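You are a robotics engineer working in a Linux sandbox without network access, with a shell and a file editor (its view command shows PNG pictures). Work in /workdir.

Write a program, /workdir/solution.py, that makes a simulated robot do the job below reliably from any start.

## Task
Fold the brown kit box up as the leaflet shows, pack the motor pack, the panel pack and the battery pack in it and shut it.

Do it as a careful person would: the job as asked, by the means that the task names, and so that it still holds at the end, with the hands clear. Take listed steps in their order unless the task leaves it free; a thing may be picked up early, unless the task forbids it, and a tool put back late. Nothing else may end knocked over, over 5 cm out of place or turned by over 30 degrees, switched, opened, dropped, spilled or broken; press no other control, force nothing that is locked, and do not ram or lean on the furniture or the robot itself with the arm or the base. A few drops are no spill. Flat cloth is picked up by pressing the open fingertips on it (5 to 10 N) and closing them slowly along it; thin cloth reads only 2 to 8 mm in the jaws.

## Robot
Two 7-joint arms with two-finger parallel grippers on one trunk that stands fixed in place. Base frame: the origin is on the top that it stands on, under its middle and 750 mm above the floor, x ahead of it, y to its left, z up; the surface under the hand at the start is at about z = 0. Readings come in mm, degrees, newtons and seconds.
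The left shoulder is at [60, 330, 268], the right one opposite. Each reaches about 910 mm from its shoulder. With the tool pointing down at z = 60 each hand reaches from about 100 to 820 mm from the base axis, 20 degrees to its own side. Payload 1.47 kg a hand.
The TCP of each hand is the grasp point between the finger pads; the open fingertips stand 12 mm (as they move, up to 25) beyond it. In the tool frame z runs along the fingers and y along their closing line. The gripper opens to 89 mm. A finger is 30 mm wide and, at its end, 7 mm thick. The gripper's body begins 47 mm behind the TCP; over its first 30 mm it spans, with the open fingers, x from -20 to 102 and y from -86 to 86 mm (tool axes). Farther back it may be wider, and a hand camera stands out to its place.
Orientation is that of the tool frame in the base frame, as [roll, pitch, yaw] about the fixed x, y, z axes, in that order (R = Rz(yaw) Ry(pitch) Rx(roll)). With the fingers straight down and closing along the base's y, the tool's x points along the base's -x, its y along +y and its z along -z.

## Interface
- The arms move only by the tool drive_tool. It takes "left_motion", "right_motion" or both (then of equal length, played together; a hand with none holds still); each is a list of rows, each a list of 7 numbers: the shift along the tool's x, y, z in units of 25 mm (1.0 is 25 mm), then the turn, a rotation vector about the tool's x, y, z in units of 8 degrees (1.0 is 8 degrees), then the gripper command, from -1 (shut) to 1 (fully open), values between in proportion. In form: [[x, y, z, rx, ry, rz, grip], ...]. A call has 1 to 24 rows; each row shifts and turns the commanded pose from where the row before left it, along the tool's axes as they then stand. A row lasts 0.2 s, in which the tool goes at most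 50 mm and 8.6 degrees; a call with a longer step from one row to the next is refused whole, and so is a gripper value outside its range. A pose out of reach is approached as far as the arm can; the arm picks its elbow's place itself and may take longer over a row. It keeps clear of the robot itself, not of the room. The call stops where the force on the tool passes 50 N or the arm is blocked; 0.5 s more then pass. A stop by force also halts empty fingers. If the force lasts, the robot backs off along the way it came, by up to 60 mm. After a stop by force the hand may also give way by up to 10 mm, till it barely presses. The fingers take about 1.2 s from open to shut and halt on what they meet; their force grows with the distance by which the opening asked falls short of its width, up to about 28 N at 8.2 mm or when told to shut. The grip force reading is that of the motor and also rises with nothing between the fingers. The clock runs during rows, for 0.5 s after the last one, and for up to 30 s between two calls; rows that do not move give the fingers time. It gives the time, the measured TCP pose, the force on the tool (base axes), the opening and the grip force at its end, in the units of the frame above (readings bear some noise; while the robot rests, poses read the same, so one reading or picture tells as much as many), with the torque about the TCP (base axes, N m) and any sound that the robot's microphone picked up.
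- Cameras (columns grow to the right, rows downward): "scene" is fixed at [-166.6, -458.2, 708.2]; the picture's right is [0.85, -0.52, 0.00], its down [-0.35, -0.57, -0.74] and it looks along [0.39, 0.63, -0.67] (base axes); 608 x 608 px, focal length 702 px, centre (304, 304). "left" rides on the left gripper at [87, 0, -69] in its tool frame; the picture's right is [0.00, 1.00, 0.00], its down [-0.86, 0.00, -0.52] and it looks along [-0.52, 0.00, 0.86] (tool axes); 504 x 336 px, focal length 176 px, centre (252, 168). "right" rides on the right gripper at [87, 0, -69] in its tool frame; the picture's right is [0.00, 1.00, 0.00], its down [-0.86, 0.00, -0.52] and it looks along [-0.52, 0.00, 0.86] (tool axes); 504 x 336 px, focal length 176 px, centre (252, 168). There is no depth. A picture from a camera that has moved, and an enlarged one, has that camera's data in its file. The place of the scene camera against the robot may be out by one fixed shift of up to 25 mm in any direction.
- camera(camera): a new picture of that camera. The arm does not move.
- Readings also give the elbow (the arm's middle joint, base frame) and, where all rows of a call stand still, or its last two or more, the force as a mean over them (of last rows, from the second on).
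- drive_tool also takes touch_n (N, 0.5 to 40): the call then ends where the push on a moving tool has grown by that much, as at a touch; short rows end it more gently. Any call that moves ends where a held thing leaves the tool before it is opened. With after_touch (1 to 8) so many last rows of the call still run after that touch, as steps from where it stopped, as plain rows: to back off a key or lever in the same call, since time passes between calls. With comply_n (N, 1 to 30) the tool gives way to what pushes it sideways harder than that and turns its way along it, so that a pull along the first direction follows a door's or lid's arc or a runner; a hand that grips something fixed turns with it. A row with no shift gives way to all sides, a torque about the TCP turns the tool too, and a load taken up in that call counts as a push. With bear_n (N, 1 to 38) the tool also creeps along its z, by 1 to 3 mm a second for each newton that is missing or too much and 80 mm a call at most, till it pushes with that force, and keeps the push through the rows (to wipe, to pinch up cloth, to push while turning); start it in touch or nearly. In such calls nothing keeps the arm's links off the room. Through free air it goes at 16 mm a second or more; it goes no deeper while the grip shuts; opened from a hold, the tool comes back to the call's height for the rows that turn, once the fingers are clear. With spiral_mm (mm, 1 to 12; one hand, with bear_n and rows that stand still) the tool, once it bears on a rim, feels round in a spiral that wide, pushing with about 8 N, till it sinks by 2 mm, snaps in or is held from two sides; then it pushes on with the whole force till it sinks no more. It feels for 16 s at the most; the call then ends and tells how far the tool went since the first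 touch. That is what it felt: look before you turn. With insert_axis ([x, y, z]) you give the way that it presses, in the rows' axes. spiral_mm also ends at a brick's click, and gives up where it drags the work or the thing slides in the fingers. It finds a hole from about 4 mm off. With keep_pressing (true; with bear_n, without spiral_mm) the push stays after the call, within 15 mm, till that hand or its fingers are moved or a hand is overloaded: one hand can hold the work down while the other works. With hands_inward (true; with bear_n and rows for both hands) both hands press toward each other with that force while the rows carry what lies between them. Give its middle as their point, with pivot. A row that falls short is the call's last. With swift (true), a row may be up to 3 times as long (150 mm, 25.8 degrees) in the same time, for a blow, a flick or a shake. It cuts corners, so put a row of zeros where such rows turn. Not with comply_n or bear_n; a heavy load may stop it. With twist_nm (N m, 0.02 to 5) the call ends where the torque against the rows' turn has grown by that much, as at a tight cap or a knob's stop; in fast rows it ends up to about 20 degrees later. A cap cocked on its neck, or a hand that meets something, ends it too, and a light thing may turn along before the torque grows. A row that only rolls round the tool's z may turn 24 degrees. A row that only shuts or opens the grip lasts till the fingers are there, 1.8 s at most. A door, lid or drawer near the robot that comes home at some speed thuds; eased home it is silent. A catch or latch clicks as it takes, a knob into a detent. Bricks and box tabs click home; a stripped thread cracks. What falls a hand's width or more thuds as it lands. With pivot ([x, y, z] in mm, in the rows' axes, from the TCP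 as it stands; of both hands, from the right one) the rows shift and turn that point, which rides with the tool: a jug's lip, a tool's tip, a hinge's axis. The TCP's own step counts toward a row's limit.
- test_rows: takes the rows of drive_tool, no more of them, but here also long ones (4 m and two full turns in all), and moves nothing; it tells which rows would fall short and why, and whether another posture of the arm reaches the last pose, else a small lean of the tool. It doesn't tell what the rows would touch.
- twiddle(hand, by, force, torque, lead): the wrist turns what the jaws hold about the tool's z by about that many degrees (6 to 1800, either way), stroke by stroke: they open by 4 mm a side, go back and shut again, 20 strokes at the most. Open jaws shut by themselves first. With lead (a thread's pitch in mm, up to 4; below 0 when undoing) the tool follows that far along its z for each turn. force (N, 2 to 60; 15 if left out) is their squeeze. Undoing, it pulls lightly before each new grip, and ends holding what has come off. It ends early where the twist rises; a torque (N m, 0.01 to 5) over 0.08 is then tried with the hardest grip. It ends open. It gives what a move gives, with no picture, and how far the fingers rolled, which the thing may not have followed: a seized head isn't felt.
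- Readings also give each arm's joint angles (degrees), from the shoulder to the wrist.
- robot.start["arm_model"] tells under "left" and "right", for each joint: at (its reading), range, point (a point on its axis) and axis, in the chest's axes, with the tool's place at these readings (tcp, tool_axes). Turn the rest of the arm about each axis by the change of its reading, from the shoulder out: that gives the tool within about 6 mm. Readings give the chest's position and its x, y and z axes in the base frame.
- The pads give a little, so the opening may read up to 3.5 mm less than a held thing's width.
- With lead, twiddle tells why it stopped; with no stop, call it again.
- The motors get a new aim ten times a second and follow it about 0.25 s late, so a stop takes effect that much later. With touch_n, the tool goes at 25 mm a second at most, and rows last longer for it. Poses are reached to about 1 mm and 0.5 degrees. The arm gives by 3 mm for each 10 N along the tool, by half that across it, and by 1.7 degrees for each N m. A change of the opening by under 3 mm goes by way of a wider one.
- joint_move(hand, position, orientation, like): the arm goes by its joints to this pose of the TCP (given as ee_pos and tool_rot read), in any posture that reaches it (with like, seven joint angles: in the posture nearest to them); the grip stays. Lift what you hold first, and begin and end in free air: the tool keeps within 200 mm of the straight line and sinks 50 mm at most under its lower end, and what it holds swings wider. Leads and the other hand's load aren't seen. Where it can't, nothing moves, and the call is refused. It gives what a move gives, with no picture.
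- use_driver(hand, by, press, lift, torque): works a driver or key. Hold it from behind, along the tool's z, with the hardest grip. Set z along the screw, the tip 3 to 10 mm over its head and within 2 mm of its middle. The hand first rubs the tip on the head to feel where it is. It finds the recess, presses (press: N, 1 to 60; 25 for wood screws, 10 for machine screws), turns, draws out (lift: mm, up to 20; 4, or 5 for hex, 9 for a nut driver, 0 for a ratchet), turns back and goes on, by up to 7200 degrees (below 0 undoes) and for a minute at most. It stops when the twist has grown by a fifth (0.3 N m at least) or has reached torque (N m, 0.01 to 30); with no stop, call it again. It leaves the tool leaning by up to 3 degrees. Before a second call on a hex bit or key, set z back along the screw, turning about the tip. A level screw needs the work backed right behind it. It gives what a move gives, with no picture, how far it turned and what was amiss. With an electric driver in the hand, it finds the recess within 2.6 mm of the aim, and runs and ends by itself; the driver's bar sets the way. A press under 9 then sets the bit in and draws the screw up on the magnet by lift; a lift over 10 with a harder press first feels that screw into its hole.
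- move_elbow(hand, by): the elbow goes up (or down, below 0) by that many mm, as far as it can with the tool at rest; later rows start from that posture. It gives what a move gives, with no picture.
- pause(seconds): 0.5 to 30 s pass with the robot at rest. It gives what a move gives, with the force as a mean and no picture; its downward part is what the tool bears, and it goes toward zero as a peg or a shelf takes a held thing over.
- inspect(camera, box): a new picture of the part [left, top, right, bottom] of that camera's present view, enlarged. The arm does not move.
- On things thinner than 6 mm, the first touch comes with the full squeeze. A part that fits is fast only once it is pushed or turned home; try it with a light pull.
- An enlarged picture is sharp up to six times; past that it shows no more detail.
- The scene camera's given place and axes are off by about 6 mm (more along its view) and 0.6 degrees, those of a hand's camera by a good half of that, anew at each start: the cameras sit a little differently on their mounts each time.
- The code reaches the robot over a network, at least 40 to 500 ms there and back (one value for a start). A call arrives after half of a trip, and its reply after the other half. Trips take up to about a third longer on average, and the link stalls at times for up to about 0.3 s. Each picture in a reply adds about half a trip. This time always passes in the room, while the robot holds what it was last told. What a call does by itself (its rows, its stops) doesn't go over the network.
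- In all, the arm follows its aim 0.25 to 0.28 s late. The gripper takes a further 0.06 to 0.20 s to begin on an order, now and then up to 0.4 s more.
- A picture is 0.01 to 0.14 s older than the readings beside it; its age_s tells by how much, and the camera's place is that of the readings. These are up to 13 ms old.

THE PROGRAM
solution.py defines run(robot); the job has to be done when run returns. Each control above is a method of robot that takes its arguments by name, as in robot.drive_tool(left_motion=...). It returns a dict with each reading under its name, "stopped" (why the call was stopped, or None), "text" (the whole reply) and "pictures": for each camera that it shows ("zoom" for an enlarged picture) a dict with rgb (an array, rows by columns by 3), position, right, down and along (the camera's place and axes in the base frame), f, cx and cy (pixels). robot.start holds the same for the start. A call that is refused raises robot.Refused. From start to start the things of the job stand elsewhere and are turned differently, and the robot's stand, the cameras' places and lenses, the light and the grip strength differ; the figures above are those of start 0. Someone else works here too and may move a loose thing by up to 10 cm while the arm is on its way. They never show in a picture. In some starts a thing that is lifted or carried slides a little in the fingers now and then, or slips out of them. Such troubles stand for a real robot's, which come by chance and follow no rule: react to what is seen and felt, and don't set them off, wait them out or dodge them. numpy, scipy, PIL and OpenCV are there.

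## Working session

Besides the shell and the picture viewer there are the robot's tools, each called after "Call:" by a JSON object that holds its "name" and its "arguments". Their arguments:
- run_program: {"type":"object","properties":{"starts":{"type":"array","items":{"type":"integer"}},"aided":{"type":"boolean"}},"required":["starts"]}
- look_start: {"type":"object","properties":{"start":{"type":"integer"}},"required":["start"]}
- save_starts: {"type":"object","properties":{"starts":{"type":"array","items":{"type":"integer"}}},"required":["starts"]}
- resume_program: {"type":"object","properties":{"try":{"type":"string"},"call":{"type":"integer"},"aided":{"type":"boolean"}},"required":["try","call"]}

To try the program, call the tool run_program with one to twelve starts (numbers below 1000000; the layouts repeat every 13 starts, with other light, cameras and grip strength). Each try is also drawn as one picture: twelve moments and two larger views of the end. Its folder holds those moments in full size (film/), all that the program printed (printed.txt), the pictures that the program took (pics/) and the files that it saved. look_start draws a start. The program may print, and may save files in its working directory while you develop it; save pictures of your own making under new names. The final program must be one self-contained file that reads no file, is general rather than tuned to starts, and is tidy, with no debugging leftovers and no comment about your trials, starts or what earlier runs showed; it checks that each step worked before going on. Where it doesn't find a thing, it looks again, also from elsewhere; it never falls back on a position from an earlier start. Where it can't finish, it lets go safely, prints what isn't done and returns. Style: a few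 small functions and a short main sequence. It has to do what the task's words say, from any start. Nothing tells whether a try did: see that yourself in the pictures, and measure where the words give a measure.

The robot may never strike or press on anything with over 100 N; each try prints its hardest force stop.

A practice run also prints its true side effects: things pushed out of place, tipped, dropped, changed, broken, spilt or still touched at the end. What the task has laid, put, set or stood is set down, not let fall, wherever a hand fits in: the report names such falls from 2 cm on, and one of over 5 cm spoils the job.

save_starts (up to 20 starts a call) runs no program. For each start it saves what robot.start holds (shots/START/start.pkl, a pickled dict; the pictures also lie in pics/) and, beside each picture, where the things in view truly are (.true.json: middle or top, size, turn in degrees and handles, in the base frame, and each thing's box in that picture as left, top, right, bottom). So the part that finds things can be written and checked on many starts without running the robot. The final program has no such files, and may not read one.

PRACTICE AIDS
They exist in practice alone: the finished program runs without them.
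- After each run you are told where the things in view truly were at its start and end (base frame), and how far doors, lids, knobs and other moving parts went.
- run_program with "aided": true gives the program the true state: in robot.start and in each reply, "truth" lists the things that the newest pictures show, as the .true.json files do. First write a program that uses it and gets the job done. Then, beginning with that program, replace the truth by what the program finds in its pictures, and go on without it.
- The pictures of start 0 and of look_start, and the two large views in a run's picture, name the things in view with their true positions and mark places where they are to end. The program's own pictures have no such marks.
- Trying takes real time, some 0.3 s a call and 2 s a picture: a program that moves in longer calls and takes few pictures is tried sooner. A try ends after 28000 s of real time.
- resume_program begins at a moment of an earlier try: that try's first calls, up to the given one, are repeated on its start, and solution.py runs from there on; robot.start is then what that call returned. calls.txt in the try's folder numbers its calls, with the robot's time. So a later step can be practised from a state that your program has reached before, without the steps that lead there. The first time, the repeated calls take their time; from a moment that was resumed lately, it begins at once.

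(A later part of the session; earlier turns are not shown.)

```bash
cd /workdir && cat dev/tray.py && cat dev/packs.py
```

```text
FLAT, TRAY, EARS, LID, PACKING = (108, 146, 0), (188, 148, 7), (185, 58, 0), (166, -20, 0), (186, 43, 0)
ROLLED = {'front wall': 89, 'wall top': 87, 'inner wall': 92, 'far side': 90, 'near side': 90, 'far front ear': 90, 'near front ear': 90}
BACK = vec(0, 71.7, 1.5)         # on the crease between floor and back wall


def drag_blank(rig, way):
    """Slides the flat blank with a finger on its floor."""
    far = np.linalg.norm(way)
    way = way / far * min(1.15 * far + 3, 190)
    point = np.clip(bench(rig, (135, 60, 0), tool(X))[0] - way, (-70, -50, 3), (70, 50, 3))
    hold(rig, 'F', point, tool(Y, 0, 14 * max(0, unit(way)[1])), 10)
    here, askew = rig.goal('F'), np.clip(wrap(rig.frame.yaw) * rig.frame.mirror, -far / 6, far / 6)
    rig.move(step=6, F=[shifted(about(here, point, Z, -askew), way)])
    st(rig, 'dragged', 'F')
    let_go(rig, 'F', 60)


def carry(rig, hand, to, tilt):
    """Slides the box by its far side; with tilt, its front is lifted on the way."""
    if hand == 'F':
        pinch(rig, 'F', (96.3, 0, 14), tool(Y), 60)
    else:
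        make_room(rig)
        pinch(rig, 'N', (96.3, 25, 14), tool(-Y), 40)
    here, new = rig.goal(hand), spot(rig, *to)
    raised = about(here, BACK, X, -tilt)
    rig.move(step=15, **{hand: [raised, rig.frame.into(new.out(raised)), rig.frame.into(new.out(here))]})
    rig.frame, rig.angle['floor'] = new, tilt / 4
    st(rig, 'carried', hand, 1)
    unpinch(rig, hand, 40, 90)


def bring(rig, place):
    """Gets the box to the place where the next step has room."""
    for _ in range(6):
        there = spot(rig, *place)
        way = rig.frame.axes.T @ (there.origin - rig.frame.origin)
        flat = rig.angle['far side'] < 45
        log('bring', way, wrap(there.yaw - rig.frame.yaw))
        if np.linalg.norm(way) < 13 and (place == FLAT or abs(wrap(there.yaw - rig.frame.yaw)) < 5):
            return
        if flat:
            attempt(rig, drag_blank, way)
        else:
            attempt(rig, carry, 'F' if rig.angle['near side'] < 45 else 'N', place, 6 if place == LID else 0)
        look_round(rig)
    raise Failed('the box does not slide to its place')


def check_side(rig, side):
    look(rig, {side + ' side': 74, side + ' front ear': -11, side + ' back ear': -11})
    if rig.angle[side + ' side'] < 55:
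        raise Failed(f'the {side} side does not stand')


def far_side(rig):
    yaw = wrap(rig.frame.yaw) * rig.frame.mirror
    point, axes, _ = bench(rig, (44, 112, 120), tool(-X, -6, -10, min(yaw, 0)))
    travel(rig, 'F', bench(rig, (250, 0, 180), tool(Y), 45))
    rig.swing('N', bench(rig, (330, 330, 330), tool(-Y)), [0, -20, 0, 120, 0, 70, -90])
    rig.move(N=[bench(rig, (220, 170, 226), tool(-X, spin=45)), (point, axes, 0)])
    hold(rig, 'N', (*(point + axes[:, 2] * tip_length(0))[:2], 3), axes, against=-X)
    if rig.angle['far side'] < 55:
        Panel(rig, 'F', 'far side', vec(96.3, -10, 1.5), X, 48.7, Y).fold()
        check_side(rig, 'far')
    fold_ear(rig, 'F', 1, -1, lambda a: tool(Y, 8), [at_tip(vec(139, -110, 14), tool(Y, 8), 0)])
    let_go(rig, 'N', 120)
    rig.move(F=[at_tip(vec(130, -130, 160), tool(Y), 45)])
    rig.move(N=[bench(rig, (220, 170, 226), tool(-X, spin=45)), bench(rig, (330, 330, 330), tool(-Y))])


def near_side(rig):
    make_room(rig)
    hold(rig, 'N', (55, 5, 3), tool(X, 10, spin=20), against=X)
    travel(rig, 'F', at_tip(vec(-30, -150, 130), tool(Y), 45))
    rig.move(F=[at_tip(vec(-90, -40, 120), tool(Y), 45)])
    if rig.angle['near side'] < 55:
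        Panel(rig, 'F', 'near side', vec(-96.3, -5, 1.5), -X, 48.7, Y).fold()
        check_side(rig, 'near')
    fold_ear(rig, 'F', -1, -1, lambda a: tool(Y, np.interp(a, [60, 110], [-12, 6]), np.interp(a, [25, 45, 65, 80], [20, 10, 2, 0])),
             [at_tip(vec(*p), tool(Y, -12, 20), 0) for p in ((-130, -75, 45), (-122, -78, 14), (-114, -100, 14))])
    let_go(rig, 'N')


def front_wall(rig):
    travel(rig, 'F', at_tip(vec(55, -160, 120), tool(-X), 45))
    hold(rig, 'N', (66, 42, 3), tool(X, 8), against=Y)
    off = 0

    def edge(angle, r, wall=0):
        slope = lambda a: vec(0, -cos(a), sin(a))
        return vec(55, off - 71.5, 1.5) + 47.8 * slope(wall) + 7 * slope((angle + wall) / 2) + r * slope(angle)

    def pad(angle, r, down=0, opening=45):
        return at_tip(edge(angle, r) - Z * down, tool(-X, 0, -5), opening, -Y)

    def grip(wall, opening=0):
        return jaws(at_tip(edge(90, 24, wall), tool(-X), 0), opening)
    start = pad(0, 55.7, 1.5)
    rig.move(F=[up(start, 8), up(start, 3), start])
    rig.move(step=4, F=[pad(0, 41.7, 1.5)])
    st(rig, 'at edge', 'F')
    if rig.force('F')[1] < -2.5:
        lean_on(rig, 'F', Y, 13, 2.2)
        more = rig.goal('F')[0][1] - rig.pose('F')[0][1] + 1.5
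        off = rig.pose('F')[0][1] - pad(0, 48.7)[0][1] - 1.5
        log('off', off, 'more', more)
        rig.move(F=[pad(a, 48.7 - more * np.interp(a, [20, 65], [1, .55]), 1.5) for a in (5, 12, 22, 33, 44, 55, 66)])
        st(rig, 'curled', 'F')
        rig.move(F=[pad(50, 56), pad(30, 56), pad(0, 56, -2)])
        st(rig, 'released', 'F')
    rig.move(F=[pad(a, 47.5, np.interp(a, [50, 80], [9, 16]), np.interp(a, [50, 80], [45, 20])) for a in np.arange(14, 91, 7.6)])
    rig.move(F=[grip(0)] * 3)
    st(rig, 'pinched', 'F')
    check_card(rig, 'F')
    rig.move(F=[grip(a) for a in range(8, 89, 8)])
    st(rig, 'up', 'F')
    rig.move(F=[grip(75), grip(60), grip(60, 40), shifted(grip(60, 40), vec(0, -15, 70))])
    st(rig, 'back', 'F')
    let_go(rig, 'N')


def roll_wall(rig):
    travel(rig, 'F', at_tip(vec(-36, -150, 160), tool(Y), 0))
    pinch(rig, 'N', (96.3, 35, 14), tool(Y))

    def go(tag, *steps, step=10):
        rig.move(step=step, F=[at_tip(vec(-36, y - 15, z), tool(Y, lean), opening, X) for y, z, opening, lean in steps])
        st(rig, tag, 'F')
    go('before', (-165, 130, 0, 0), (-165, 55, 0, 0), step=40)
    go('up', (-110, 58, 0, 0), (-80, 64, 0, 0), (-62, 65, 20, 0), step=12)
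    go('astride', *[(-60, 64, 89, 0)] * 3, (-59, 62, 89, -16))
    go('side in', (-58, 61, 80, -17), (-58, 60, 72, -18), (-58, 59, 65, -18))
    go('press', (-55, 56, 64, -16), (-52, 52, 63, -13), (-51, 48, 63, -11), step=2)
    unpinch(rig, 'N', 30, 70)
    lock_tabs(rig)
    unpinch(rig, 'N', 30, 80)
    rig.move(F=[up(rig.goal('F'), 14)])
    unpinch(rig, 'F', 89, 70)


def lock_tabs(rig):

    def astride(y, z, gap=2):
        return at_tip(vec(55, y, z), tool(X), y + 73 + gap, Y)

    def on_wall(angle, r, gap=2):
        return astride(-65 + r * sin(angle) - 1.5 * cos(angle), 50 + r * cos(angle) + 1.5 * sin(angle), gap)
    travel(rig, 'N', up(on_wall(80, 38, 10), 70))
    look(rig, {**ROLLED, 'wall top': 40, 'inner wall': 46})
    approach(rig, 'N', on_wall(80, 38, 10), 50)
    rig.move(step=5, N=[on_wall(a, r) for a, r in ((100, 38), (115, 39), (130, 40), (140, 42))])
    st(rig, 'roll')
    eased = jaws(up(rig.pose('F'), 3), rig.goal('F')[2])
    rig.move(F=[eased])
    rig.move(step=3, N=[astride(-37, 12), astride(-39, 5.5), astride(-46, 5.5, 0), astride(-54, 6.5, 0), astride(-62, 8, 0)])
    st(rig, 'deep')
    pose, rig.clicks = rig.goal('N'), 0
    for _ in range(7):
        rig.move(N=[jaws(pose, 0), *[jaws(up(pose, 2), 0)] * 3])
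        st(rig, 'squeezed')
        home = rig.pose('N')[2] < 12
        rig.move(N=[*[jaws(up(pose, 2), 11)] * 3, jaws(pose, 11)])
        st(rig, 'loose')
        if not home:
            continue
        lean_on(rig, 'F', -Z, 28, 2.6)
        if rig.clicks >= 2:
            return
        rig.move(F=[eased])
    raise Failed('the tabs do not click')


def squeeze_ear(rig, hand, side, axes):
    """Pinches a back ear flat against its side wall, so that it stays turned in."""
    def at(angle, opening):
        point = vec(side * (96.3 - 38 * sin(angle) + 1.5 * cos(angle)), 83.2 + 38 * cos(angle) + 1.5 * sin(angle), 14)
        return at_tip(point, axes, opening, -side * X)
    arc = [at(55, 44), at(75, 44), at(95, 44), at(115, 42), at(135, 34), at(155, 23)]
    shut = at_tip(vec(side * 94, 46, 14), axes, 0)
    approach(rig, hand, arc[0], 55)
    st(rig, 'behind', hand, 1)
    rig.move(step=10, **{hand: [*arc, shut, shut, shut]})
    st(rig, 'squeezed', hand, 1)
    check_card(rig, hand, 2)
    rig.angle['far back ear' if side > 0 else 'near back ear'] = 92
    rig.move(step=10, **{hand: [jaws(shut, 23), *arc[::-1], up(arc[0], 60)]})
    st(rig, 'left', hand)


def back_ears(rig):
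    hold(rig, 'F', (-50, -25, 3), tool(Y, 0, -5), 15)
    fold_ear(rig, 'N', 1, 1, lambda a: tool(-Y), z=16)
    squeeze_ear(rig, 'N', 1, tool(-Y))
    pinch(rig, 'N', (96.3, 25, 14), tool(-Y), 40)
    let_go(rig, 'F', 110)
    fold_ear(rig, 'F', -1, 1, lambda a: tool(Y, 0, np.interp(a, [30, 80], [-12, 0])), z=16)
    squeeze_ear(rig, 'F', -1, tool(Y, 0, -8))
    unpinch(rig, 'N', 40, 90)
# size, colour (against a grey table) and place in the box
PACKS = {'motor pack': ((62, 40, 28), lambda r, g, b: (r > 2.15 * g) & (b > 0.8 * g), (-40, -24)),
         'panel pack': ((74, 52, 18), lambda r, g, b: (b > 1.25 * g) & (b > 1.35 * r), (41, -5)),
         'battery pack': ((56, 33, 19), lambda r, g, b: (r < 0.89 * g) & (b < 1.05 * g), (-40, 26))}


def fly(rig, pose):
    """Takes F to a pose; past the front of its own base it goes high and close."""
    def beyond(p):
        return (rig.frame.axes @ (p[0] - arm_base(rig, 'F')))[1] * rig.frame.mirror < 0
    here = jaws(rig.goal('F'), pose[2])
    if beyond(pose) != beyond(here):
        rig.move(F=[up(here, max(0, 220 - here[0][2]))])
        travel(rig, 'F', jaws(bench(rig, (280, -330, 200), tool(X)), pose[2]))
        travel(rig, 'F', up(pose, max(0, 180 - pose[0][2])))
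    travel(rig, 'F', pose)


def grip_for(rig, pack):
    """The pose that grips a pack across its width, leaning so far that the arm has room."""
    away = pack.bottom - arm_base(rig, 'F')
    along = pack.along * np.sign(pack.along @ away)
    lean = next((a for a in range(0, 26, 2) if np.hypot(*(away + along * 248 * sin(a))[:2]) > 235), 26)
    low = max(4 + 15 * sin(lean), pack.size[2] - 15)
    return at_tip(pack.bottom + Z * low, turn(Z, azimuth(along)) @ tool(X, lean), pack.size[1]), lean, low


def move_pack(rig, name, place):
    pack = search_pack(rig, name)
    for height in (100, 45, 45, 45):
        grip, lean, low = grip_for(rig, pack)
        fly(rig, jaws(up(grip, height), WIDE if height > 50 else pack.size[1] + 26))
        before, pack = pack, find_pack(rig, name)
        if pack is None:
            raise Failed(f'the {name} is gone')
        if height < 50 and np.linalg.norm(pack.bottom - before.bottom) < 4:
            break
    grip, lean, low = grip_for(rig, pack)
    log(name, 'lean', lean)
    rig.move(F=[jaws(up(grip, 28), pack.size[1] + 26)])
    if not rig.move(options={'touch_n': 4}, F=[jaws(grip, pack.size[1] + 26)]):
        raise Failed(f'the fingers landed on something beside the {name}')
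    rig.move(F=[jaws(grip, 0)] * 3)
    st(rig, 'gripped', 'F', 1)
    if abs(rig.pose('F')[2] - pack.size[1]) > 5:
        raise Failed(f'the jaws missed the {name}')
    there = jaws(at_tip(place + Z * low, tool(X, lean), pack.size[1]), 0)
    rig.carrying = True
    rig.move(F=[up(rig.goal('F'), max(20, 66 - pack.bottom[2]))])
    fly(rig, up(there, 66 - place[2]))
    look(rig)
    rig.move(F=[up(there, 14)])
    st(rig, 'over', 'F', 1)
    rig.move(options={'touch_n': 3}, F=[up(there, -4)])
    st(rig, 'down', 'F')
    rig.carrying = False
    unpinch(rig, 'F', pack.size[1] + 7, 110)


def clear_the_way(rig):
    """Sets aside any pack that lies where the box is to go for its lid."""
    for name in PACKS:
        pack = find_pack(rig, name)
        if pack is not None:
            corners = (pack.faces.reshape(-1, 3) @ rig.frame.axes.T + rig.frame.origin - spot(rig, *LID).origin) * vec(1, rig.frame.mirror, 1)
            if ((abs(corners[:, 0]) < 108) & (corners[:, 1] > -81)).any():
                log('in the way', name)
                move_pack(rig, name, free_place(rig))


def pack_box(rig):
    for name, (_, _, place) in PACKS.items():
        if not packed(rig, name):
            move_pack(rig, name, vec(*place, 3))
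            if not packed(rig, name):
                raise Failed(f'the {name} does not lie right')


def packed(rig, name):
    pack = find_pack(rig, name)
    return pack is not None and (abs(pack.faces - vec(0, 4, 0)) < vec(94, 68, 50)).all()
```

```bash
cd /workdir && cat dev/look.py && cat dev/see.py
```

```text
def snap(rig, hand):
    side = rig.side[hand]
    picture = rig.robot.camera(camera=side)['pictures'][side]
    if side not in rig.cameras:
        rig.cameras[side] = Camera(picture)
    return View(rig.cameras[side], picture)


def recognise(rig, views, frames, expected):
    """Finds the box, starting from these places, and measures the expected creases. False if it is not there."""
    for view in views:
        view.ignore(rig.clutter)
    frame, angle = fit_box(views, *search_box(views, frames, rig.angle, expected))
    shown = np.concatenate([view.label[view.covered(faces(frame, angle))] for view in views])
    if (shown > 0).sum() < 3000 + 8 * (shown < 0).sum():
        return False
    rig.frame = frame
    rig.angle.update({name: angle[name] for name in expected})
    return True


def look(rig, expected=None):
    """Checks in the middle of a step that the box is still where it was."""
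    before = rig.frame
    if not recognise(rig, [snap(rig, hand) for hand in 'NF'], [before], expected or {}):
        raise Failed('the box is not to be seen')
    if np.linalg.norm(rig.frame.origin - before.origin) > 15 or abs(rig.frame.yaw - before.yaw) > 6:
        raise Failed('the box has been moved')


def look_round(rig, expected=None):
    """Takes the hands home and finds the box, if need be from further places."""
    if not attempt(rig, go_home):
        go_home(rig)
    old = rig.frame
    frames = [Frame(*(old.origin + way * 70)[:2], old.yaw, old.mirror) for way in (0 * X, X, -X, Y, -Y)]
    views = [snap(rig, hand) for hand in 'NF']
    if recognise(rig, views, frames, expected or {}):
        return
    for point, spin in (((200, 0, 280), 70), ((250, -150, 280), 30)):
        travel(rig, 'F', bench(rig, point, tool(X, spin=spin), WIDE))
        views.append(snap(rig, 'F'))
        if recognise(rig, views, frames, {**rig.angle, **(expected or {})}):
            return go_home(rig)
    raise Failed('the box is not to be seen')


def find_blank(rig):
    """Finds the flat blank; the hand at its lid's end is N from here on."""
    rig.move(**{hand: [up(rig.goal(hand), max(1, 350 - rig.goal(hand)[0][2]))] for hand in 'NF'})
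    views, frames = [], [Frame(150, y, yaw) for y in (0, -200, 200) for yaw in range(0, 360, 60)]
    for spin in (0, 30, -30):
        for hand, mirror in (('N', 1), ('F', -1)):
            rig.swing(hand, Frame(mirror=mirror).out(at_tip(vec(*PARK), tool(X, spin=spin), WIDE)), PARK_JOINTS)
        views += [snap(rig, hand) for hand in 'NF']
        if recognise(rig, views, frames, {}):
            mirror = 1 if cos(rig.frame.yaw) > 0 else -1
            rig.frame = Frame(*rig.frame.origin[:2], wrap(rig.frame.yaw + 90 - 90 * mirror), mirror)
            rig.side = dict(zip('NF', ('left', 'right')[::mirror]))
            return look_round(rig)
    raise Failed('the blank is not to be seen')


def survey(rig):
    """Shows each hand camera the blank from three sides: that tells how it sits, and what else is brown."""
    views = [snap(rig, hand) for hand in 'NF']
    for hand, point, spins in (('F', (190, 30, 170), (90, 10, -70)), ('N', (250, 210, 190), (70, -10, -90))):
        for spin in spins:
            travel(rig, hand, bench(rig, point, tool(X, spin=spin), WIDE))
            views.append(snap(rig, hand))
        make_room(rig)
    look(rig)
    rig.frame, _ = fit_box(views, rig.frame, rig.angle, rig.cameras.values())
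    corners = faces(rig.frame, rig.angle)
    rig.clutter = GRID[np.any([view.where((view.label > 0) & ~grown(view.covered(corners), 8)) for view in views], 0)]


def find_pack(rig, name):
    """The pack as F's camera sees it now, in the box's frame; None if it does not."""
    view = snap(rig, 'F')
    size, coloured, _ = PACKS[name]
    mask = coloured(*view.rgb.transpose(2, 0, 1)) & (view.rgb[..., 1] > 8)
    found = [(score - doubt, pack) for patch, ground in patches(view, mask)
             for doubt, lying in ((0, vec(*size)), (0.08, vec(*size)[[0, 2, 1]]))
             for score, pack in [fit_pack(view, patch, ground, lying)]]
    score, pack = max(found, key=lambda entry: entry[0], default=(0, None))
    if score > 0.6:
        return Pack(rig.frame.axes.T @ (pack.bottom - rig.frame.origin), azimuth(rig.frame.axes.T @ pack.along), pack.size)


def search_pack(rig, name):
    pack = find_pack(rig, name)
    for point, spin in (((250, -170, 220), 20), ((210, -520, 220), -50), ((280, -330, 260), 0), ((170, 40, 260), 60)):
        if pack is None:
            fly(rig, bench(rig, point, tool(X, spin=spin), WIDE))
            pack = find_pack(rig, name)
    if pack is None:
        raise Failed(f'the {name} is not to be seen')
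    return pack


def free_place(rig):
    """The spot in front of F's base with the most bare table round it."""
    fly(rig, bench(rig, (290, -300, 260), tool(X), WIDE))
    view = snap(rig, 'F')
    taken = GRID[~view.where(view.label < 0)] * (1, rig.frame.mirror, 0)
    room, point = max((np.linalg.norm(taken - (x, y, 0), axis=1).min(), (x, y, 0)) for x in range(230, 310, 10) for y in range(-400, -200, 10))
    if room < 45:
        raise Failed('there is no room to set a pack aside')
    return bench(rig, point, tool(X))[0] * (1, 1, 0)


def across(*rows):
    """An outline that is the same on both sides of x = 0, from rows of (half width, y)."""
    return [*rows, *[(-x, y) for x, y in rows[::-1]]]


def blank():
    """The panels: what each hangs on, a point of its crease, the way out from there, its flat outline."""
    panels = {'floor': (None, (0, 71.7), -Y, across((96.3, 71.7), (96.3, -71.5))),
              'front wall': ('floor', (0, -71.5), -Y, across((98, -71.5), (98, -119.3))),
              'wall top': ('front wall', (0, -119.3), -Y, across((95.5, -119.3), (95, -126.3))),
              'inner wall': ('wall top', (0, -126.3), -Y, across((95, -126.3), (92, -172.6))),
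              'back wall': (None, (0, 71.7), Y, across((95, 71.7), (95, 119.9))),
              'lid': ('back wall', (0, 119.9), Y, across((92, 119.9), (92, 252.6))),
              'flap': ('lid', (0, 252.6), Y, across((88, 252.6), (76, 293)))}
    for name, side in (('far ', 1), ('near ', -1)):
        for part, parent, crease, out, outline in (
                ('side', 'floor', (96.3, 0), X, [(96.3, -68.5), (145, -68.5), (145, 68.5), (96.3, 68.5)]),
                ('front ear', name + 'side', (0, -68.2), -Y, [(100, -68.2), (143.7, -68.2), (143.7, -108), (134, -127.5), (100, -127.5)]),
                ('back ear', name + 'side', (0, 68.2), Y, [(99, 68.2), (143.7, 68.2), (143.7, 105), (134, 124.7), (99, 124.7)]),
                ('tab', 'inner wall', (0, -172), -Y, [(35, -172), (72, -172), (69, -175.8), (38, -175.8)]),
                ('wing', 'lid', (92, 0), X, [(92, 126), (107, 131.5), (120, 146), (132.3, 171), (132.3, 231.5), (92, 248)])):
            panels[name + part] = parent, np.multiply(crease, (side, 1)), out * (side, 1, 1), np.multiply(outline, (side, 1))
    return {name: (parent, vec(*crease, 1.5), np.cross(out, Z), np.array([[(*outline[min(i, len(outline) - 1)], z) for i in range(6)] for z in (0, 3)]))
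            for name, (parent, crease, out, outline) in panels.items()}


PANELS = blank()
GRID = np.moveaxis(np.mgrid[-100:900:10, -800:800:10, 4:5][..., 0], 0, 2).astype(float)
CUBE = np.array([[np.roll((a, b, c), k) for a, b in ((-1, -1), (1, -1), (1, 1), (-1, 1))] for k in range(3) for c in (-1, 1)]) / 2


def faces(frame, angle):
    """The corners of both faces of every panel in the base frame, with the creases at these angles."""
    placed, corners = {None: (frame.axes, frame.origin)}, []
    swings = Rotation.from_rotvec([axis * angle[name] for name, (_, _, axis, _) in PANELS.items()], degrees=True).as_matrix()
    for swing, (name, (parent, crease, _, flat)) in zip(swings, PANELS.items()):
        axes, origin = placed[parent]
        placed[name] = axes @ swing, origin + axes @ (crease - swing @ crease)
        corners += [*(flat @ placed[name][0].T + placed[name][1])]
    return np.array(corners)


def outside(corners, rays):
    """By what angle each ray from the origin misses the convex faces; below 0 where it hits one."""
    fences = np.cross(corners, np.roll(corners, 1, 1))
    fences *= -np.sign(np.einsum('fki,fi->f', fences, corners.mean(1)))[:, None, None]
    size = np.linalg.norm(fences, axis=2, keepdims=True)
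    fences = np.where(size > 1e-6, fences, fences[:, :1]) / np.where(size > 1e-6, size, size[:, :1])
    return (fences.astype('f4') @ rays.T).max(1).min(0)


def grown(mask, pixels):
    return cv2.dilate(mask.astype('u1'), np.ones((2 * pixels + 1,) * 2, 'u1')) > 0


class Camera:
    """A camera's colour cast, taken from the green table, and how it sits on its mount."""

    def __init__(self, picture):
        rgb = picture['rgb'].reshape(-1, 3) + 1.0
        r, b = (rgb[:, ::2] / rgb[:, 1:2]).T
        self.green = np.median((rgb / rgb[:, 1:2])[(r > .6) & (r < .86) & (b > .7) & (b < 1) & (rgb[:, 1] > 50)], 0)
        self.mount = np.zeros(6)


class View:
    """A picture, labelled card (1) or table (-1), with the rays along the line between the two."""

    def __init__(self, camera, picture):
        self.camera, self.picture = camera, picture
        self.rgb = cv2.GaussianBlur(picture['rgb'].astype('f4'), (0, 0), 0.6) / camera.green.astype('f4') + 1
        r, g, b = self.rgb.transpose(2, 0, 1)
        card = (r - b > .48 * g) & (r > 1.42 * g) & (r < 2.1 * g) & (b > .5 * g) & (g > 20)
        table = (abs(r - g) < .13 * g) & (abs(b - g) < .13 * g) & (g > 28)
        self.label = card.astype('f4') - table
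        self.rim = self.contour(r - g, grown(card, 2) & grown(table, 2))

    def contour(self, signal, where):
        """The rays where a signal falls to half of its strength nearby."""
        level, points = signal - cv2.dilate(signal, np.ones((5, 5), 'u1')) / 2, []
        for step in ((0, 1), (1, 0)):
            beside = np.roll(level, np.negative(step), (0, 1))
            crossed = where & (level * beside < 0)
            points += [np.argwhere(crossed) + np.outer(level[crossed] / (level - beside)[crossed], step)]
        return self.rays(np.concatenate(points)[:, ::-1])

    def rays(self, pixels):
        picture = self.picture
        rays = np.c_[pixels + 0.5 - (picture['cx'], picture['cy']), np.full(len(pixels), picture['f'])]
        return (rays / np.linalg.norm(rays, axis=1, keepdims=True)).astype('f4')

    def place(self):
        axes = np.stack([self.picture[name] for name in ('right', 'down', 'along')], 1)
        mount = self.camera.mount
        return self.picture['position'] + axes @ mount[:3], axes @ Rotation.from_rotvec(mount[3:], degrees=True).as_matrix()

    def miss(self, corners, rays):
        """By about how many pixels the rays miss these faces."""
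        position, axes = self.place()
        return outside((corners - position) @ axes, rays) * self.picture['f']

    def project(self, points):
        position, axes = self.place()
        seen = (points - position) @ axes
        return seen[..., :2] / np.maximum(seen[..., 2:], 1) * self.picture['f'] + (self.picture['cx'] - .5, self.picture['cy'] - .5)

    def covered(self, corners):
        """The mask of the pixels that show these faces."""
        mask = np.zeros(self.label.shape, 'u1')
        for face in np.int32(self.project(corners).clip(-4000, 4000) * 4):
            cv2.fillConvexPoly(mask, face, 1, shift=2)
        return mask > 0

    def where(self, mask):
        """Which points of the table's grid lie under this mask."""
        return cv2.remap(mask.astype('u1'), self.project(GRID).astype('f4'), None, cv2.INTER_NEAREST) > 0

    def ignore(self, points):
        """Takes the card's label off these points."""
        mask = np.zeros(self.label.shape, 'u1')
        for point in np.int32(self.project(points).clip(-99, 999)):
            cv2.circle(mask, point, 11, 1, -1)
        self.label[(mask > 0) & (self.label > 0)] = 0


def climb(score, state, steps):
    """Changes the state in ever smaller steps for as long as its score grows."""
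    best = score(state)
    for scale in (16, 8, 4, 2, 1):
        before = None
        while before != best:
            before = best
            for step in (*np.diag(steps), *-np.diag(steps)):
                while (value := score(state + scale * step)) > best:
                    best, state = value, state + scale * step
    return best, state


def settle(misses, spread, scales=(4, 1.5, 0.6)):
    """The changes, each expected within its spread, that bring most of the misses to zero."""
    change, spread = np.zeros(len(spread)), np.array(spread, float)
    for scale in np.repeat(scales, 3):
        now = misses(change * spread)
        slopes = np.stack([misses((change + step) * spread) - now for step in np.diag(np.minimum(.1, .3 / spread))], 1) / np.minimum(.1, .3 / spread)
        weighted = slopes.T / (1 + (now / scale) ** 2) ** 2 / 4
        change -= np.linalg.solve(weighted @ slopes + np.eye(len(spread)), weighted @ now + change)
    return change * spread


def fit_box(views, frame, angle, cameras=()):
    """Fits the box's place and its bent creases to the card's outline, and the mounts of these cameras too."""
    bent = [name for name in angle if angle[name]]
    mounts = [camera.mount for camera in cameras]
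    rims = [view.rim[abs(view.miss(faces(frame, angle), view.rim)) < 15] for view in views]

    def changed(by):
        for camera, mount, more in zip(cameras, mounts, by[3 + len(bent):].reshape(-1, 6)):
            camera.mount = mount + more
        return (Frame(*(frame.origin[:2] + by[:2]), frame.yaw + by[2], frame.mirror),
                {**angle, **{name: angle[name] + more for name, more in zip(bent, by[3:])}})

    def misses(by):
        corners = faces(*changed(by))
        return np.concatenate([view.miss(corners, rim) for view, rim in zip(views, rims)])
    return changed(settle(misses, [20, 20, 10] + [2 if name == 'floor' else 5 for name in bent] + [4, 4, 4, .4, .4, .4] * len(cameras)))


def search_box(views, frames, angle, expected):
    """The place, and the angles of the expected creases, at which the box covers most card and least table."""
    def unpack(state):
        return Frame(*state[:3], frames[0].mirror), {**angle, **dict(zip(expected, state[3:]))}

    def score(state):
        corners = faces(*unpack(state))
        odd = abs(state[3:] - list(expected.values())).sum() + 100 * np.maximum(0, abs(state[3:] - 50) - 65).sum()
        moved = np.linalg.norm(state[:2] - frames[0].origin[:2])
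        return sum(view.label[view.covered(corners)].sum() for view in views) - 1.5 * odd - 10 * moved
    starts = {(*frame.origin[:2], frame.yaw, *[guess[name] for name in expected]) for frame in frames for guess in (angle, expected)}
    return unpack(max((climb(score, vec(*start), [2, 2, 1] + [2] * len(expected)) for start in starts), key=lambda found: found[0])[1])


class Pack:
    """A block by the middle of its bottom, its turn and its size."""

    def __init__(self, bottom, yaw, size):
        self.bottom, self.along, self.size = bottom, turn(Z, yaw) @ X, size
        self.faces = bottom + (CUBE + Z / 2) * size @ turn(Z, yaw).T


def patches(view, mask):
    """The patches of a mask, lettering filled in, that lie on table or on card or wood, and that ground's height."""
    mask = ~grown(~grown(mask, 3), 3)
    for outline in cv2.findContours(mask.astype('u1'), cv2.RETR_EXTERNAL, cv2.CHAIN_APPROX_SIMPLE)[0]:
        if cv2.contourArea(outline) > 60:
            patch = cv2.fillConvexPoly(np.zeros(mask.shape, 'u1'), cv2.convexHull(outline), 1) > 0
            ground = view.label[grown(patch, 7) & ~grown(patch, 2)]
            if abs(ground).mean() > 0.4:
                yield patch, 8 * (ground.mean() > -0.3)


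def fit_pack(view, patch, ground, size):
    """How well a pack explains a patch of the picture (1 at best), and how it then lies."""
    position, axes = view.place()
    ray = axes @ view.rays(np.argwhere(patch).mean(0)[None, ::-1])[0]
    ray /= min(ray[2], -0.1)
    start = position + ray * (ground + size[2] / 2 - position[2]) - Z * size[2] / 2
    label = np.where(patch, 1, np.interp(view.label, [-1, 0, 1], [-0.4, -0.2, -1])) / patch.sum()

    def placed(state):
        return Pack(start + vec(*state[:2], 0) + ray * abs(state[2]), state[3], size)

    def score(state):
        return label[view.covered(placed(state).faces)].sum() - abs(state[2]) / 250
    best, state = max((climb(score, vec(0, 0, 0, yaw), [.5, .5, 1, 1]) for yaw in (0, 60, 120)), key=lambda found: found[0])
    return best, placed(state)
```

```bash
cd /workdir && ls runs | tail -30 && sed -n '/^def on_lid/,/^def attempt/p' runs/057_start0/solution.py | head -90; ls *.png dev/*.png /tmp/*.png 2>/dev/null | head -50
```

```text
056_start0
056_start10
056_start2
057_start0
057_start10
057_start12
057_start4
057_start6
057_start7
058_start0
059_start0
059_start11
059_start12
059_start2
059_start5
059_start9
060_start14
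060_start21
061_start26
061_start27
061_start28
061_start29
061_start30
061_start32
061_start33
061_start34
061_start35
061_start36
062_start33
063_start2
/tmp/a.png
/tmp/all.png
/tmp/leaf.png
/tmp/m.png
/tmp/maps.png
/tmp/o.png
```

```bash
cd /workdir && ls runs/061_start30 runs/061_start30/film; grep -n "====\|AGAIN\|TROUBLE" runs/061_start30/log.txt | cut -c1-150; cat start0/pics/000_scene.true.json 2>/dev/null | head -c 3000; ls shots | head
```

```text
runs/061_start30:
calls.txt
film
film.png
log.txt
looks.jsonl
pics
printed.txt
solution.py

runs/061_start30/film:
00_0s.png
01_38s.png
02_79s.png
03_115s.png
04_164s.png
05_233s.png
06_327s.png
07_455s.png
08_626s.png
09_735s.png
10_860s.png
11_975s.png
22:==== survey done, calls 79
41:==== far_side done, calls 114
64:==== near_side done, calls 162
78:==== front_wall done, calls 189
111:==== roll_wall done, calls 248
136:==== back_ears done, calls 295
143:==== clear_the_way done, calls 300
163:==== near_wing done, calls 345
178:==== far_wing done, calls 372
192:==== fold_flap done, calls 395
205:==== back_wall done, calls 422
248:==== pack_box done, calls 516
264:AGAIN shut_lid
269:TROUBLE carry stopped in row 3 (left hand): the force on the tool passed its limit at 50 N (the readings are from after the stop); the commanded p
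275:TROUBLE carry stopped in row 2 (left hand): the force on the tool passed its limit at 50 N (the readings are from after the stop); the commanded p
300:==== shut_lid done, calls 613
0
1
10
11
12
2
3
4
5
6
```

View /tmp/leaf.png

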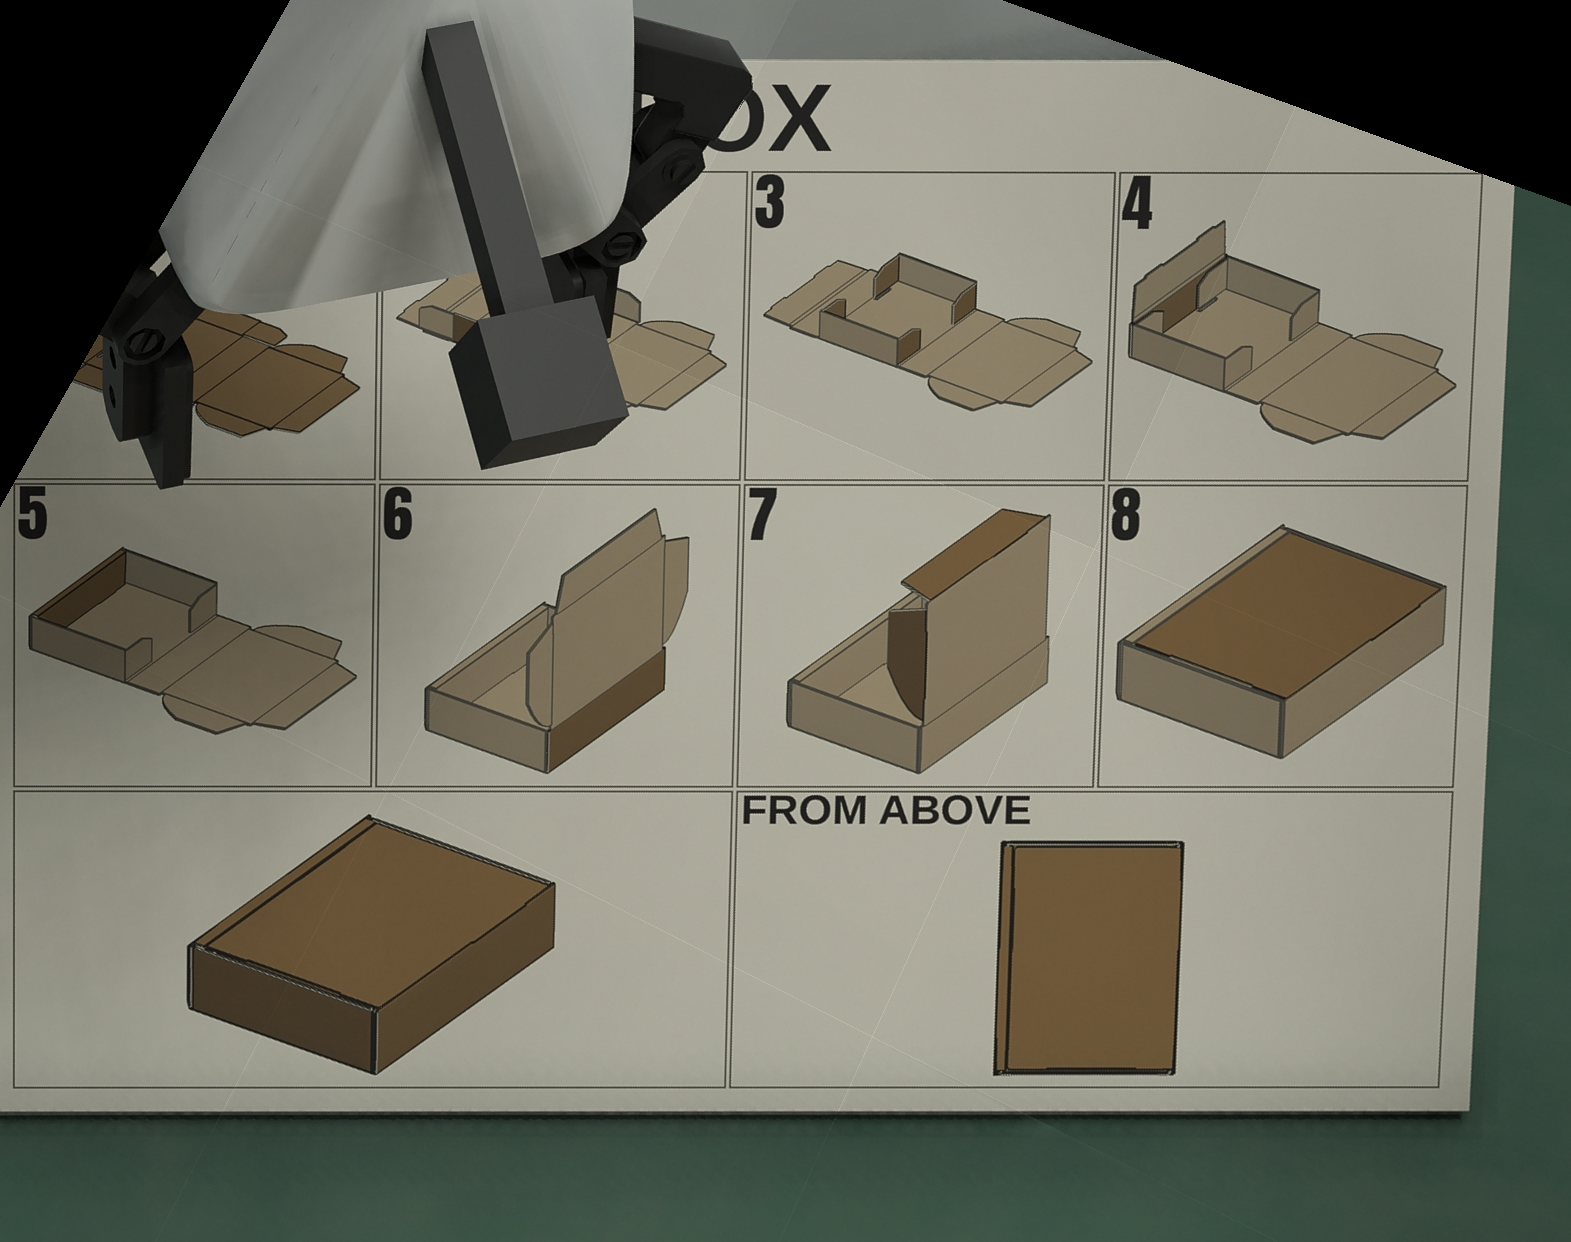

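View /workdir/runs/061_start30/film.png

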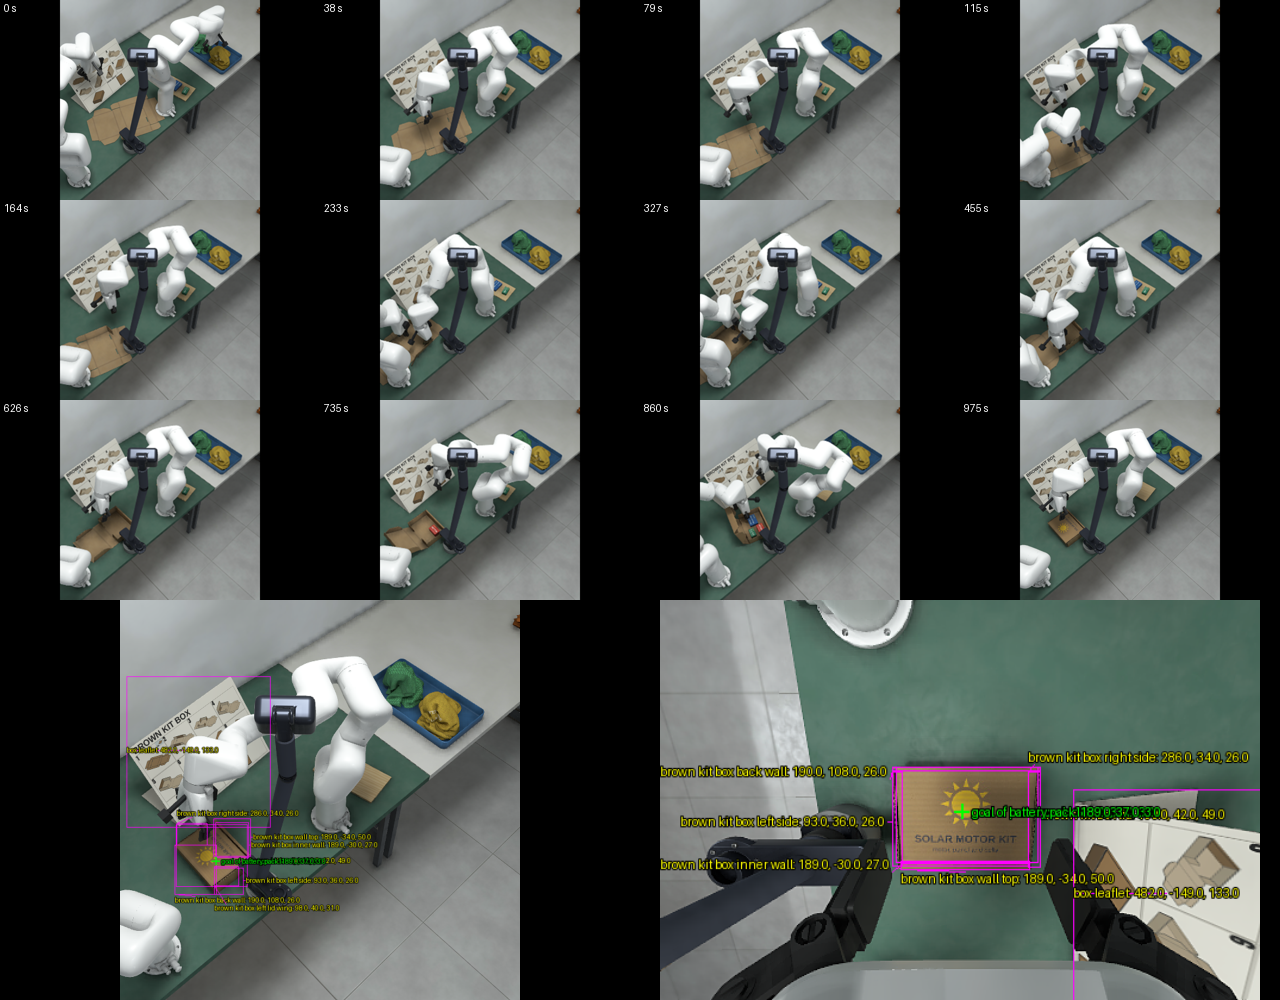

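```bash
cd /workdir; sed -n 192,302p runs/061_start30/log.txt | grep -v "^  pack\|  see find\|^gripped\|^over.*F\[.*o[0-9]* j.*bw\b" | cut -c1-230 | sed -n '1,14p;44,112p'; grep -n "def shut_lid" -A42 runs/057_start0/solution.py
```

```text
==== fold_flap done, calls 395
state 626s   fbe=91 ffe=90 fs=90 fwg=94 flap=67 fw=89 iw=95 nbe=90 nfe=90 ns=90 nwg=94 wt=84 box[2 0 2] 0
bring [-0.7  2.6  0. ] -0.8870156357746168
  see look True err[-2.1 -0.5] -0.0 moved [ 0.1 -1. ] 
hold 638s  F[-38.2 -27.5  27. ] e[-0.6  3.6  3.1] F[-1 -1 14] o0 j[ 37 -12  47 169  34  16  51]  box[2 2 2] 0
  see look True err[-1.  -0.5] 0.0 moved [1.2 1. ] 
pinched 645s  N[ 60.5 251.6  38.2] e[ 0.5 -1.   0.4] F[2 7 0] o3 j[ 59 -29 -42 174 -23  42  42]  flap=90 box[ 1 -1  2] -0
lifted 648s  N[ 60.  137.  201.2] e[-0.1 -1.7  0.7] F[1 2 3] o3  bw=57 flap=37 lid=12 box[1 0 2] -0
let go 652s  N[ 62.2 239.5 160. ] e[0. 0. 0.] F[1 0 0] o80  bw=20 flap=67 lid=1 box[ 1 -2  2] -1
behind 654s  N[ 51.3 226.3  48.5] e[0. 0. 0.] F[0 0 0] o80 j[ 63 -30 -39 173 -17  43  45]  bw=14 box[ 1 -2  2] -1
upright 661s  N[ 50.2  35.7 161. ] e[0. 0. 0.] F[0 0 0] o80 F[-38.7 -28.9  27. ] e[0.2 3.1 3.1] F[-1 -1 15] o0  bw=82 lid=9 box[ 2 -2  2] -1
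held 663s  N[ 51.2  28.4 164.6] e[0. 0. 0.] F[0 1 0] o80  bw=86 box[ 2 -2  2] -1
  see look_round True err[-1.2  0.4] -0.0 moved [-0.3 -1.1] bw=37/34 lid=-3/-0
==== back_wall done, calls 422
flap in 829s  N[55.  53.2 77.9] e[3.  0.3 3.5] F[0 2 5] o71 j[ 86 -36 -63 176  -7  14  31] F[ 46.4 -70.1  97.5] e[ 0.2 -0.7 -2.2] F[ 1 -2  0] o0 j[  75  -19  -18  166   32   17 -154]  bw=86 flap=100 lid=47 box[  0 -18   2] -6
163 830s  N[54.1 51.7 75. ] e[2.  1.3 2.7] F[1 2 2] o70 F[ 46.7 -74.2  85.4] e[ 0.5 -1.8  0.7] F[-1 -5  3] o0  bw=79 flap=95 lid=60 box[  0 -18   2] -6
168 832s  N[53.9 48.6 73.8] e[1.7 0.1 3.5] F[0 1 5] o71 F[ 46.5 -77.   82. ] e[ 0.3 -1.1  1.3] F[-1 -5  5] o0  box[  0 -17   2] -6
F off 834s  N[53.7 48.8 72.9] e[1.5 0.3 2.6] F[0 1 3] o70 F[  47.5 -120.6  108.8] e[0. 0. 0.] F[1 0 1] o0  bw=90 flap=67 box[  0 -17   2] -6
home 835s  N[53.4 45.7 69.4] e[1.1 0.6 3.7] F[1 0 4] o69 j[ 90 -21 -47 164  -9  29  52]  lid=76 box[  0 -17   2] -6
  see look_round True err[-1.2 -1.1] -0.0 moved [-11.9 -50.7] bw=47/48 lid=37/36 flap=63/67
AGAIN shut_lid
state 845s   bw=48 fbe=91 ffe=90 fs=90 fwg=93 flap=67 fw=89 iw=95 lid=36 nbe=90 nfe=90 ns=89 nwg=92 wt=84 box[1 1 2] 0
bring [-4.2 52.8  0. ] 17.030710115696593
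  see look True err[-0.8  1. ] -0.1 moved [0.4 2.1] 
   ! 547 stopped in row 3 (left hand): the force on the tool passed its limit at 50 N (the readings are from after the stop)
TROUBLE carry stopped in row 3 (left hand): the force on the tool passed its limit at 50 N (the readings are from after the stop); the commanded pose is now the measured one
at 858s  N[97.6 23.5 44.3] e[0. 0. 0.] F[1 2 3] o44 j[ 168  -23 -113  140  -37   37  -23] F[ 162.1 -186.6  239.8] e[0. 0. 0.] F[-1 -1  0] o89 j[  6 -51  14 154  11  77  12]  bw=45 box[ 1 -1  2] 0
  see look_round True err[-1.5 -1. ] -0.1 moved [-0.6 -2. ] 
bring [-4.  52.7  0. ] 17.097765414061627
  see look True err[-0.8  1.2] -0.1 moved [0.7 2.2] 
   ! 561 stopped in row 2 (left hand): the force on the tool passed its limit at 50 N (the readings are from after the stop)
TROUBLE carry stopped in row 2 (left hand): the force on the tool passed its limit at 50 N (the readings are from after the stop); the commanded pose is now the measured one
at 883s  N[98.  26.3 44.7] e[0. 0. 0.] F[-2  0  3] o40 j[ 171  -19 -116  141  -31   35  -27] F[ 158.2 -187.3  241. ] e[0. 0. 0.] F[ 0  0 -1] o88 j[  7 -52  14 154  11  78  13]  box[ 1 -1  2] 0
  see look_round True err[-1. -0.] -0.1 moved [-0.2 -1.2] 
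bring [-4.5 51.7  0. ] 17.09453614650465
  see look True err[-0.5  1.1] -0.1 moved [0.4 1.1] 
pinched 910s  N[99.6 25.  45.2] e[ 3.3 -0.   6.8] F[ 2  1 17] o3 j[120  17 -60 142  28  32 -70]  box[ 4 -2  2] 0
carried 912s  N[98.9 15.9 45.1] e[ 2.6 -9.1  6.7] F[ 0 -6 15] o3 j[146   8 -93 154  19  27 -54]  box[  3 -10   2] 0
reset 924s  N[103.9 287.2 342. ] e[0. 0. 0.] F[1 0 0] o89 j[ 54 -60 -28 135 -24 101  35]  box[  3 -10   2] 0
  see look_round True err[-2.4  6.9] -0.4 BIGERR moved [ 0.6 -3.1] 
bring [-0.6  3.1  0. ] 0.3504933964289876
  see look True err[-2.4  1.5] -0.4 moved [ 0.1 -5.4] 
hold 940s  F[ 40.2 -80.   73.8] e[1.8 3.6 4.8] F[-1  0 12] o0 j[  92  -20  -35  170   42    7 -165]  box[ 2 -1  2] 0
behind 944s  N[ 54.2 287.1  97.5] e[0. 0. 0.] F[0 0 0] o80 j[ 49 -57 -53 169 -40  74  36]  box[ 2 -1  2] 0
upright 948s  N[ 50.9 124.3 164.3] e[0. 0. 0.] F[1 0 0] o80 F[ 40.2 -80.   73.8] e[1.8 3.6 4.8] F[ 0  0 13] o0  bw=61 lid=42 box[ 2 -1  2] 0
F gone 953s  N[51.1 53.7 86.9] e[0. 0. 0.] F[0 1 1] o80 j[ 86 -36 -56 173 -11  20  41] F[  46.8 -113.   100.6] e[0. 0. 0.] F[ 1  0 -1] o0 j[  65  -30  -18  173   22   21 -152]  box[ 2 -1  2] 0
braced 954s  N[51.8 53.3 73.5] e[0. 0. 0.] F[0 1 1] o66 j[ 91 -35 -66 175  -9  12  34]  bw=90 lid=69 box[ 2 -1  2] 0
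flap in 956s  N[51.7 54.6 73.8] e[-0.1  1.3  0.3] F[2 8 1] o68 j[ 90 -35 -65 176  -9  12  34] F[ 45.7 -72.   99.5] e[-0.5 -2.6 -0.2] F[-1 -7  1] o0 j[  74  -21  -20  167   28   18 -151]  bw=87 flap=98 lid=72 box[ 2 -1  2] 0
   ! 601 stopped in row 3 (left hand): the held thing left the tool
163 958s  N[52.2 52.6 72.2] e[ 0.1  2.2 -0.1] F[2 6 2] o69 F[ 45.8 -73.3  83.4] e[-0.4 -0.9 -1.3] F[-2 -5  0] o0  flap=102 lid=76 box[3 2 2] 0
168 960s  N[52.4 49.1 71.8] e[0.2 0.6 1.5] F[0 5 5] o69 F[ 45.3 -76.8  78.3] e[-0.8 -0.9 -2.4] F[ 0 -3 -1] o0  bw=90 flap=97 box[3 1 2] 0
F off 961s  N[52.4 48.3 71.1] e[ 0.2 -0.2  0.8] F[0 1 3] o68 F[  46.7 -122.6  109.5] e[0. 0. 0.] F[0 0 0] o0  box[3 1 2] 0
   ! 605 stopped in row 2 (left hand): the held thing left the tool
home 964s  N[53.  44.6 65.9] e[0. 0. 0.] F[-1 -1  1] o68 j[ 94 -19 -50 163  -7  29  51]  flap=87 lid=93 box[2 0 2] -1
  see look_round True err[-1.4 -1. ] 0.4 moved [ 1.  -0.5] bw=86/87 lid=92/93 flap=86/87
==== shut_lid done, calls 613
state 975s   bw=87 fbe=90 ffe=90 fs=91 fwg=92 flap=87 fw=89 iw=96 lid=93 nbe=89 nfe=90 ns=89 nwg=92 wt=83 box[1 1 2] -0
728:def shut_lid(rig):
729-    hold(rig, 'F', (-55, -70, 55), tool(X, 0, -17), 12)
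730-
731-    def face(angle, lean=0, opening=80):
732-        return at_tip(lid_point(angle, 98), tool(X, 0, lean), opening, Y)
733-
734-    def straddle(angle, flap):
735-        span = lid_point(angle, 98) - lid_point(angle, 132.7, 0) - 25 * slope(angle + flap) - 1.5 * slope(angle + flap - 90)
736-        return face(angle, -azimuth(span[1:]), np.linalg.norm(span))
737-    raise_lid(rig, 30)
738-    rig.move(step=15, N=[face(a, (a - 90) * .2) for a in range(96, 127, 6)])
739-    st(rig, 'over', 'NF', 1)
740-    here = jaws(rig.pose('F'), 0)
741-    rig.move(F=[here, up(here, 14), shifted(here, vec(30, -40, 50))])
742-    make_room(rig)
743-    st(rig, 'F gone', 'N')
744-    look(rig)
745-    rig.move(step=15, N=[face(133, 11), face(140, 15), face(140, 17, 68), straddle(140, 55), straddle(140, 55)])
746-    st(rig, 'astride', 'N')
747-    for a, f in ((143, 70), (147, 85), (153, 100), (159, 114), (163, 114), (167, 114)):
748-        rig.move(step=6, N=[straddle(a, f)])
749-        st(rig, f'{a} {f}', 'N')
750-    rig.move(step=6, N=[straddle(167, 100), straddle(167, 85), straddle(167, 60), face(168, 6, 56)])
751-    st(rig, 'released', 'N')
752-    rig.move(step=4, N=[face(175, 6, 56), face(181, 6, 56)])
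753-    st(rig, 'home', 'N', 1)
754-    rig.move(step=10, N=[up(rig.goal('N'), 20), up(rig.goal('N'), 100)])
755-
756-
757-PACKS = {'motor pack': ((62, 40, 28), (-40, -24)), 'panel pack': ((74, 52, 18), (41, -5)), 'battery pack': ((56, 33, 19), (-40, 26))}
758-
759-
760-def fly(rig, pose):
761-    """Takes F to a pose; past the front of its own base it goes high and close."""
762-    def beyond(p):
763-        return (rig.frame.axes @ (p[0] - arm_base(rig, 'F')))[1] * rig.frame.mirror < 0
764-    here = jaws(rig.goal('F'), pose[2])
765-    if beyond(pose) != beyond(here):
766-        rig.move(F=[up(here, max(0, 220 - here[0][2]))])
767-        travel(rig, 'F', jaws(bench(rig, (280, -330, 200), tool(X)), pose[2]))
768-        travel(rig, 'F', up(pose, max(0, 180 - pose[0][2])))
769-    travel(rig, 'F', pose)
770-
```

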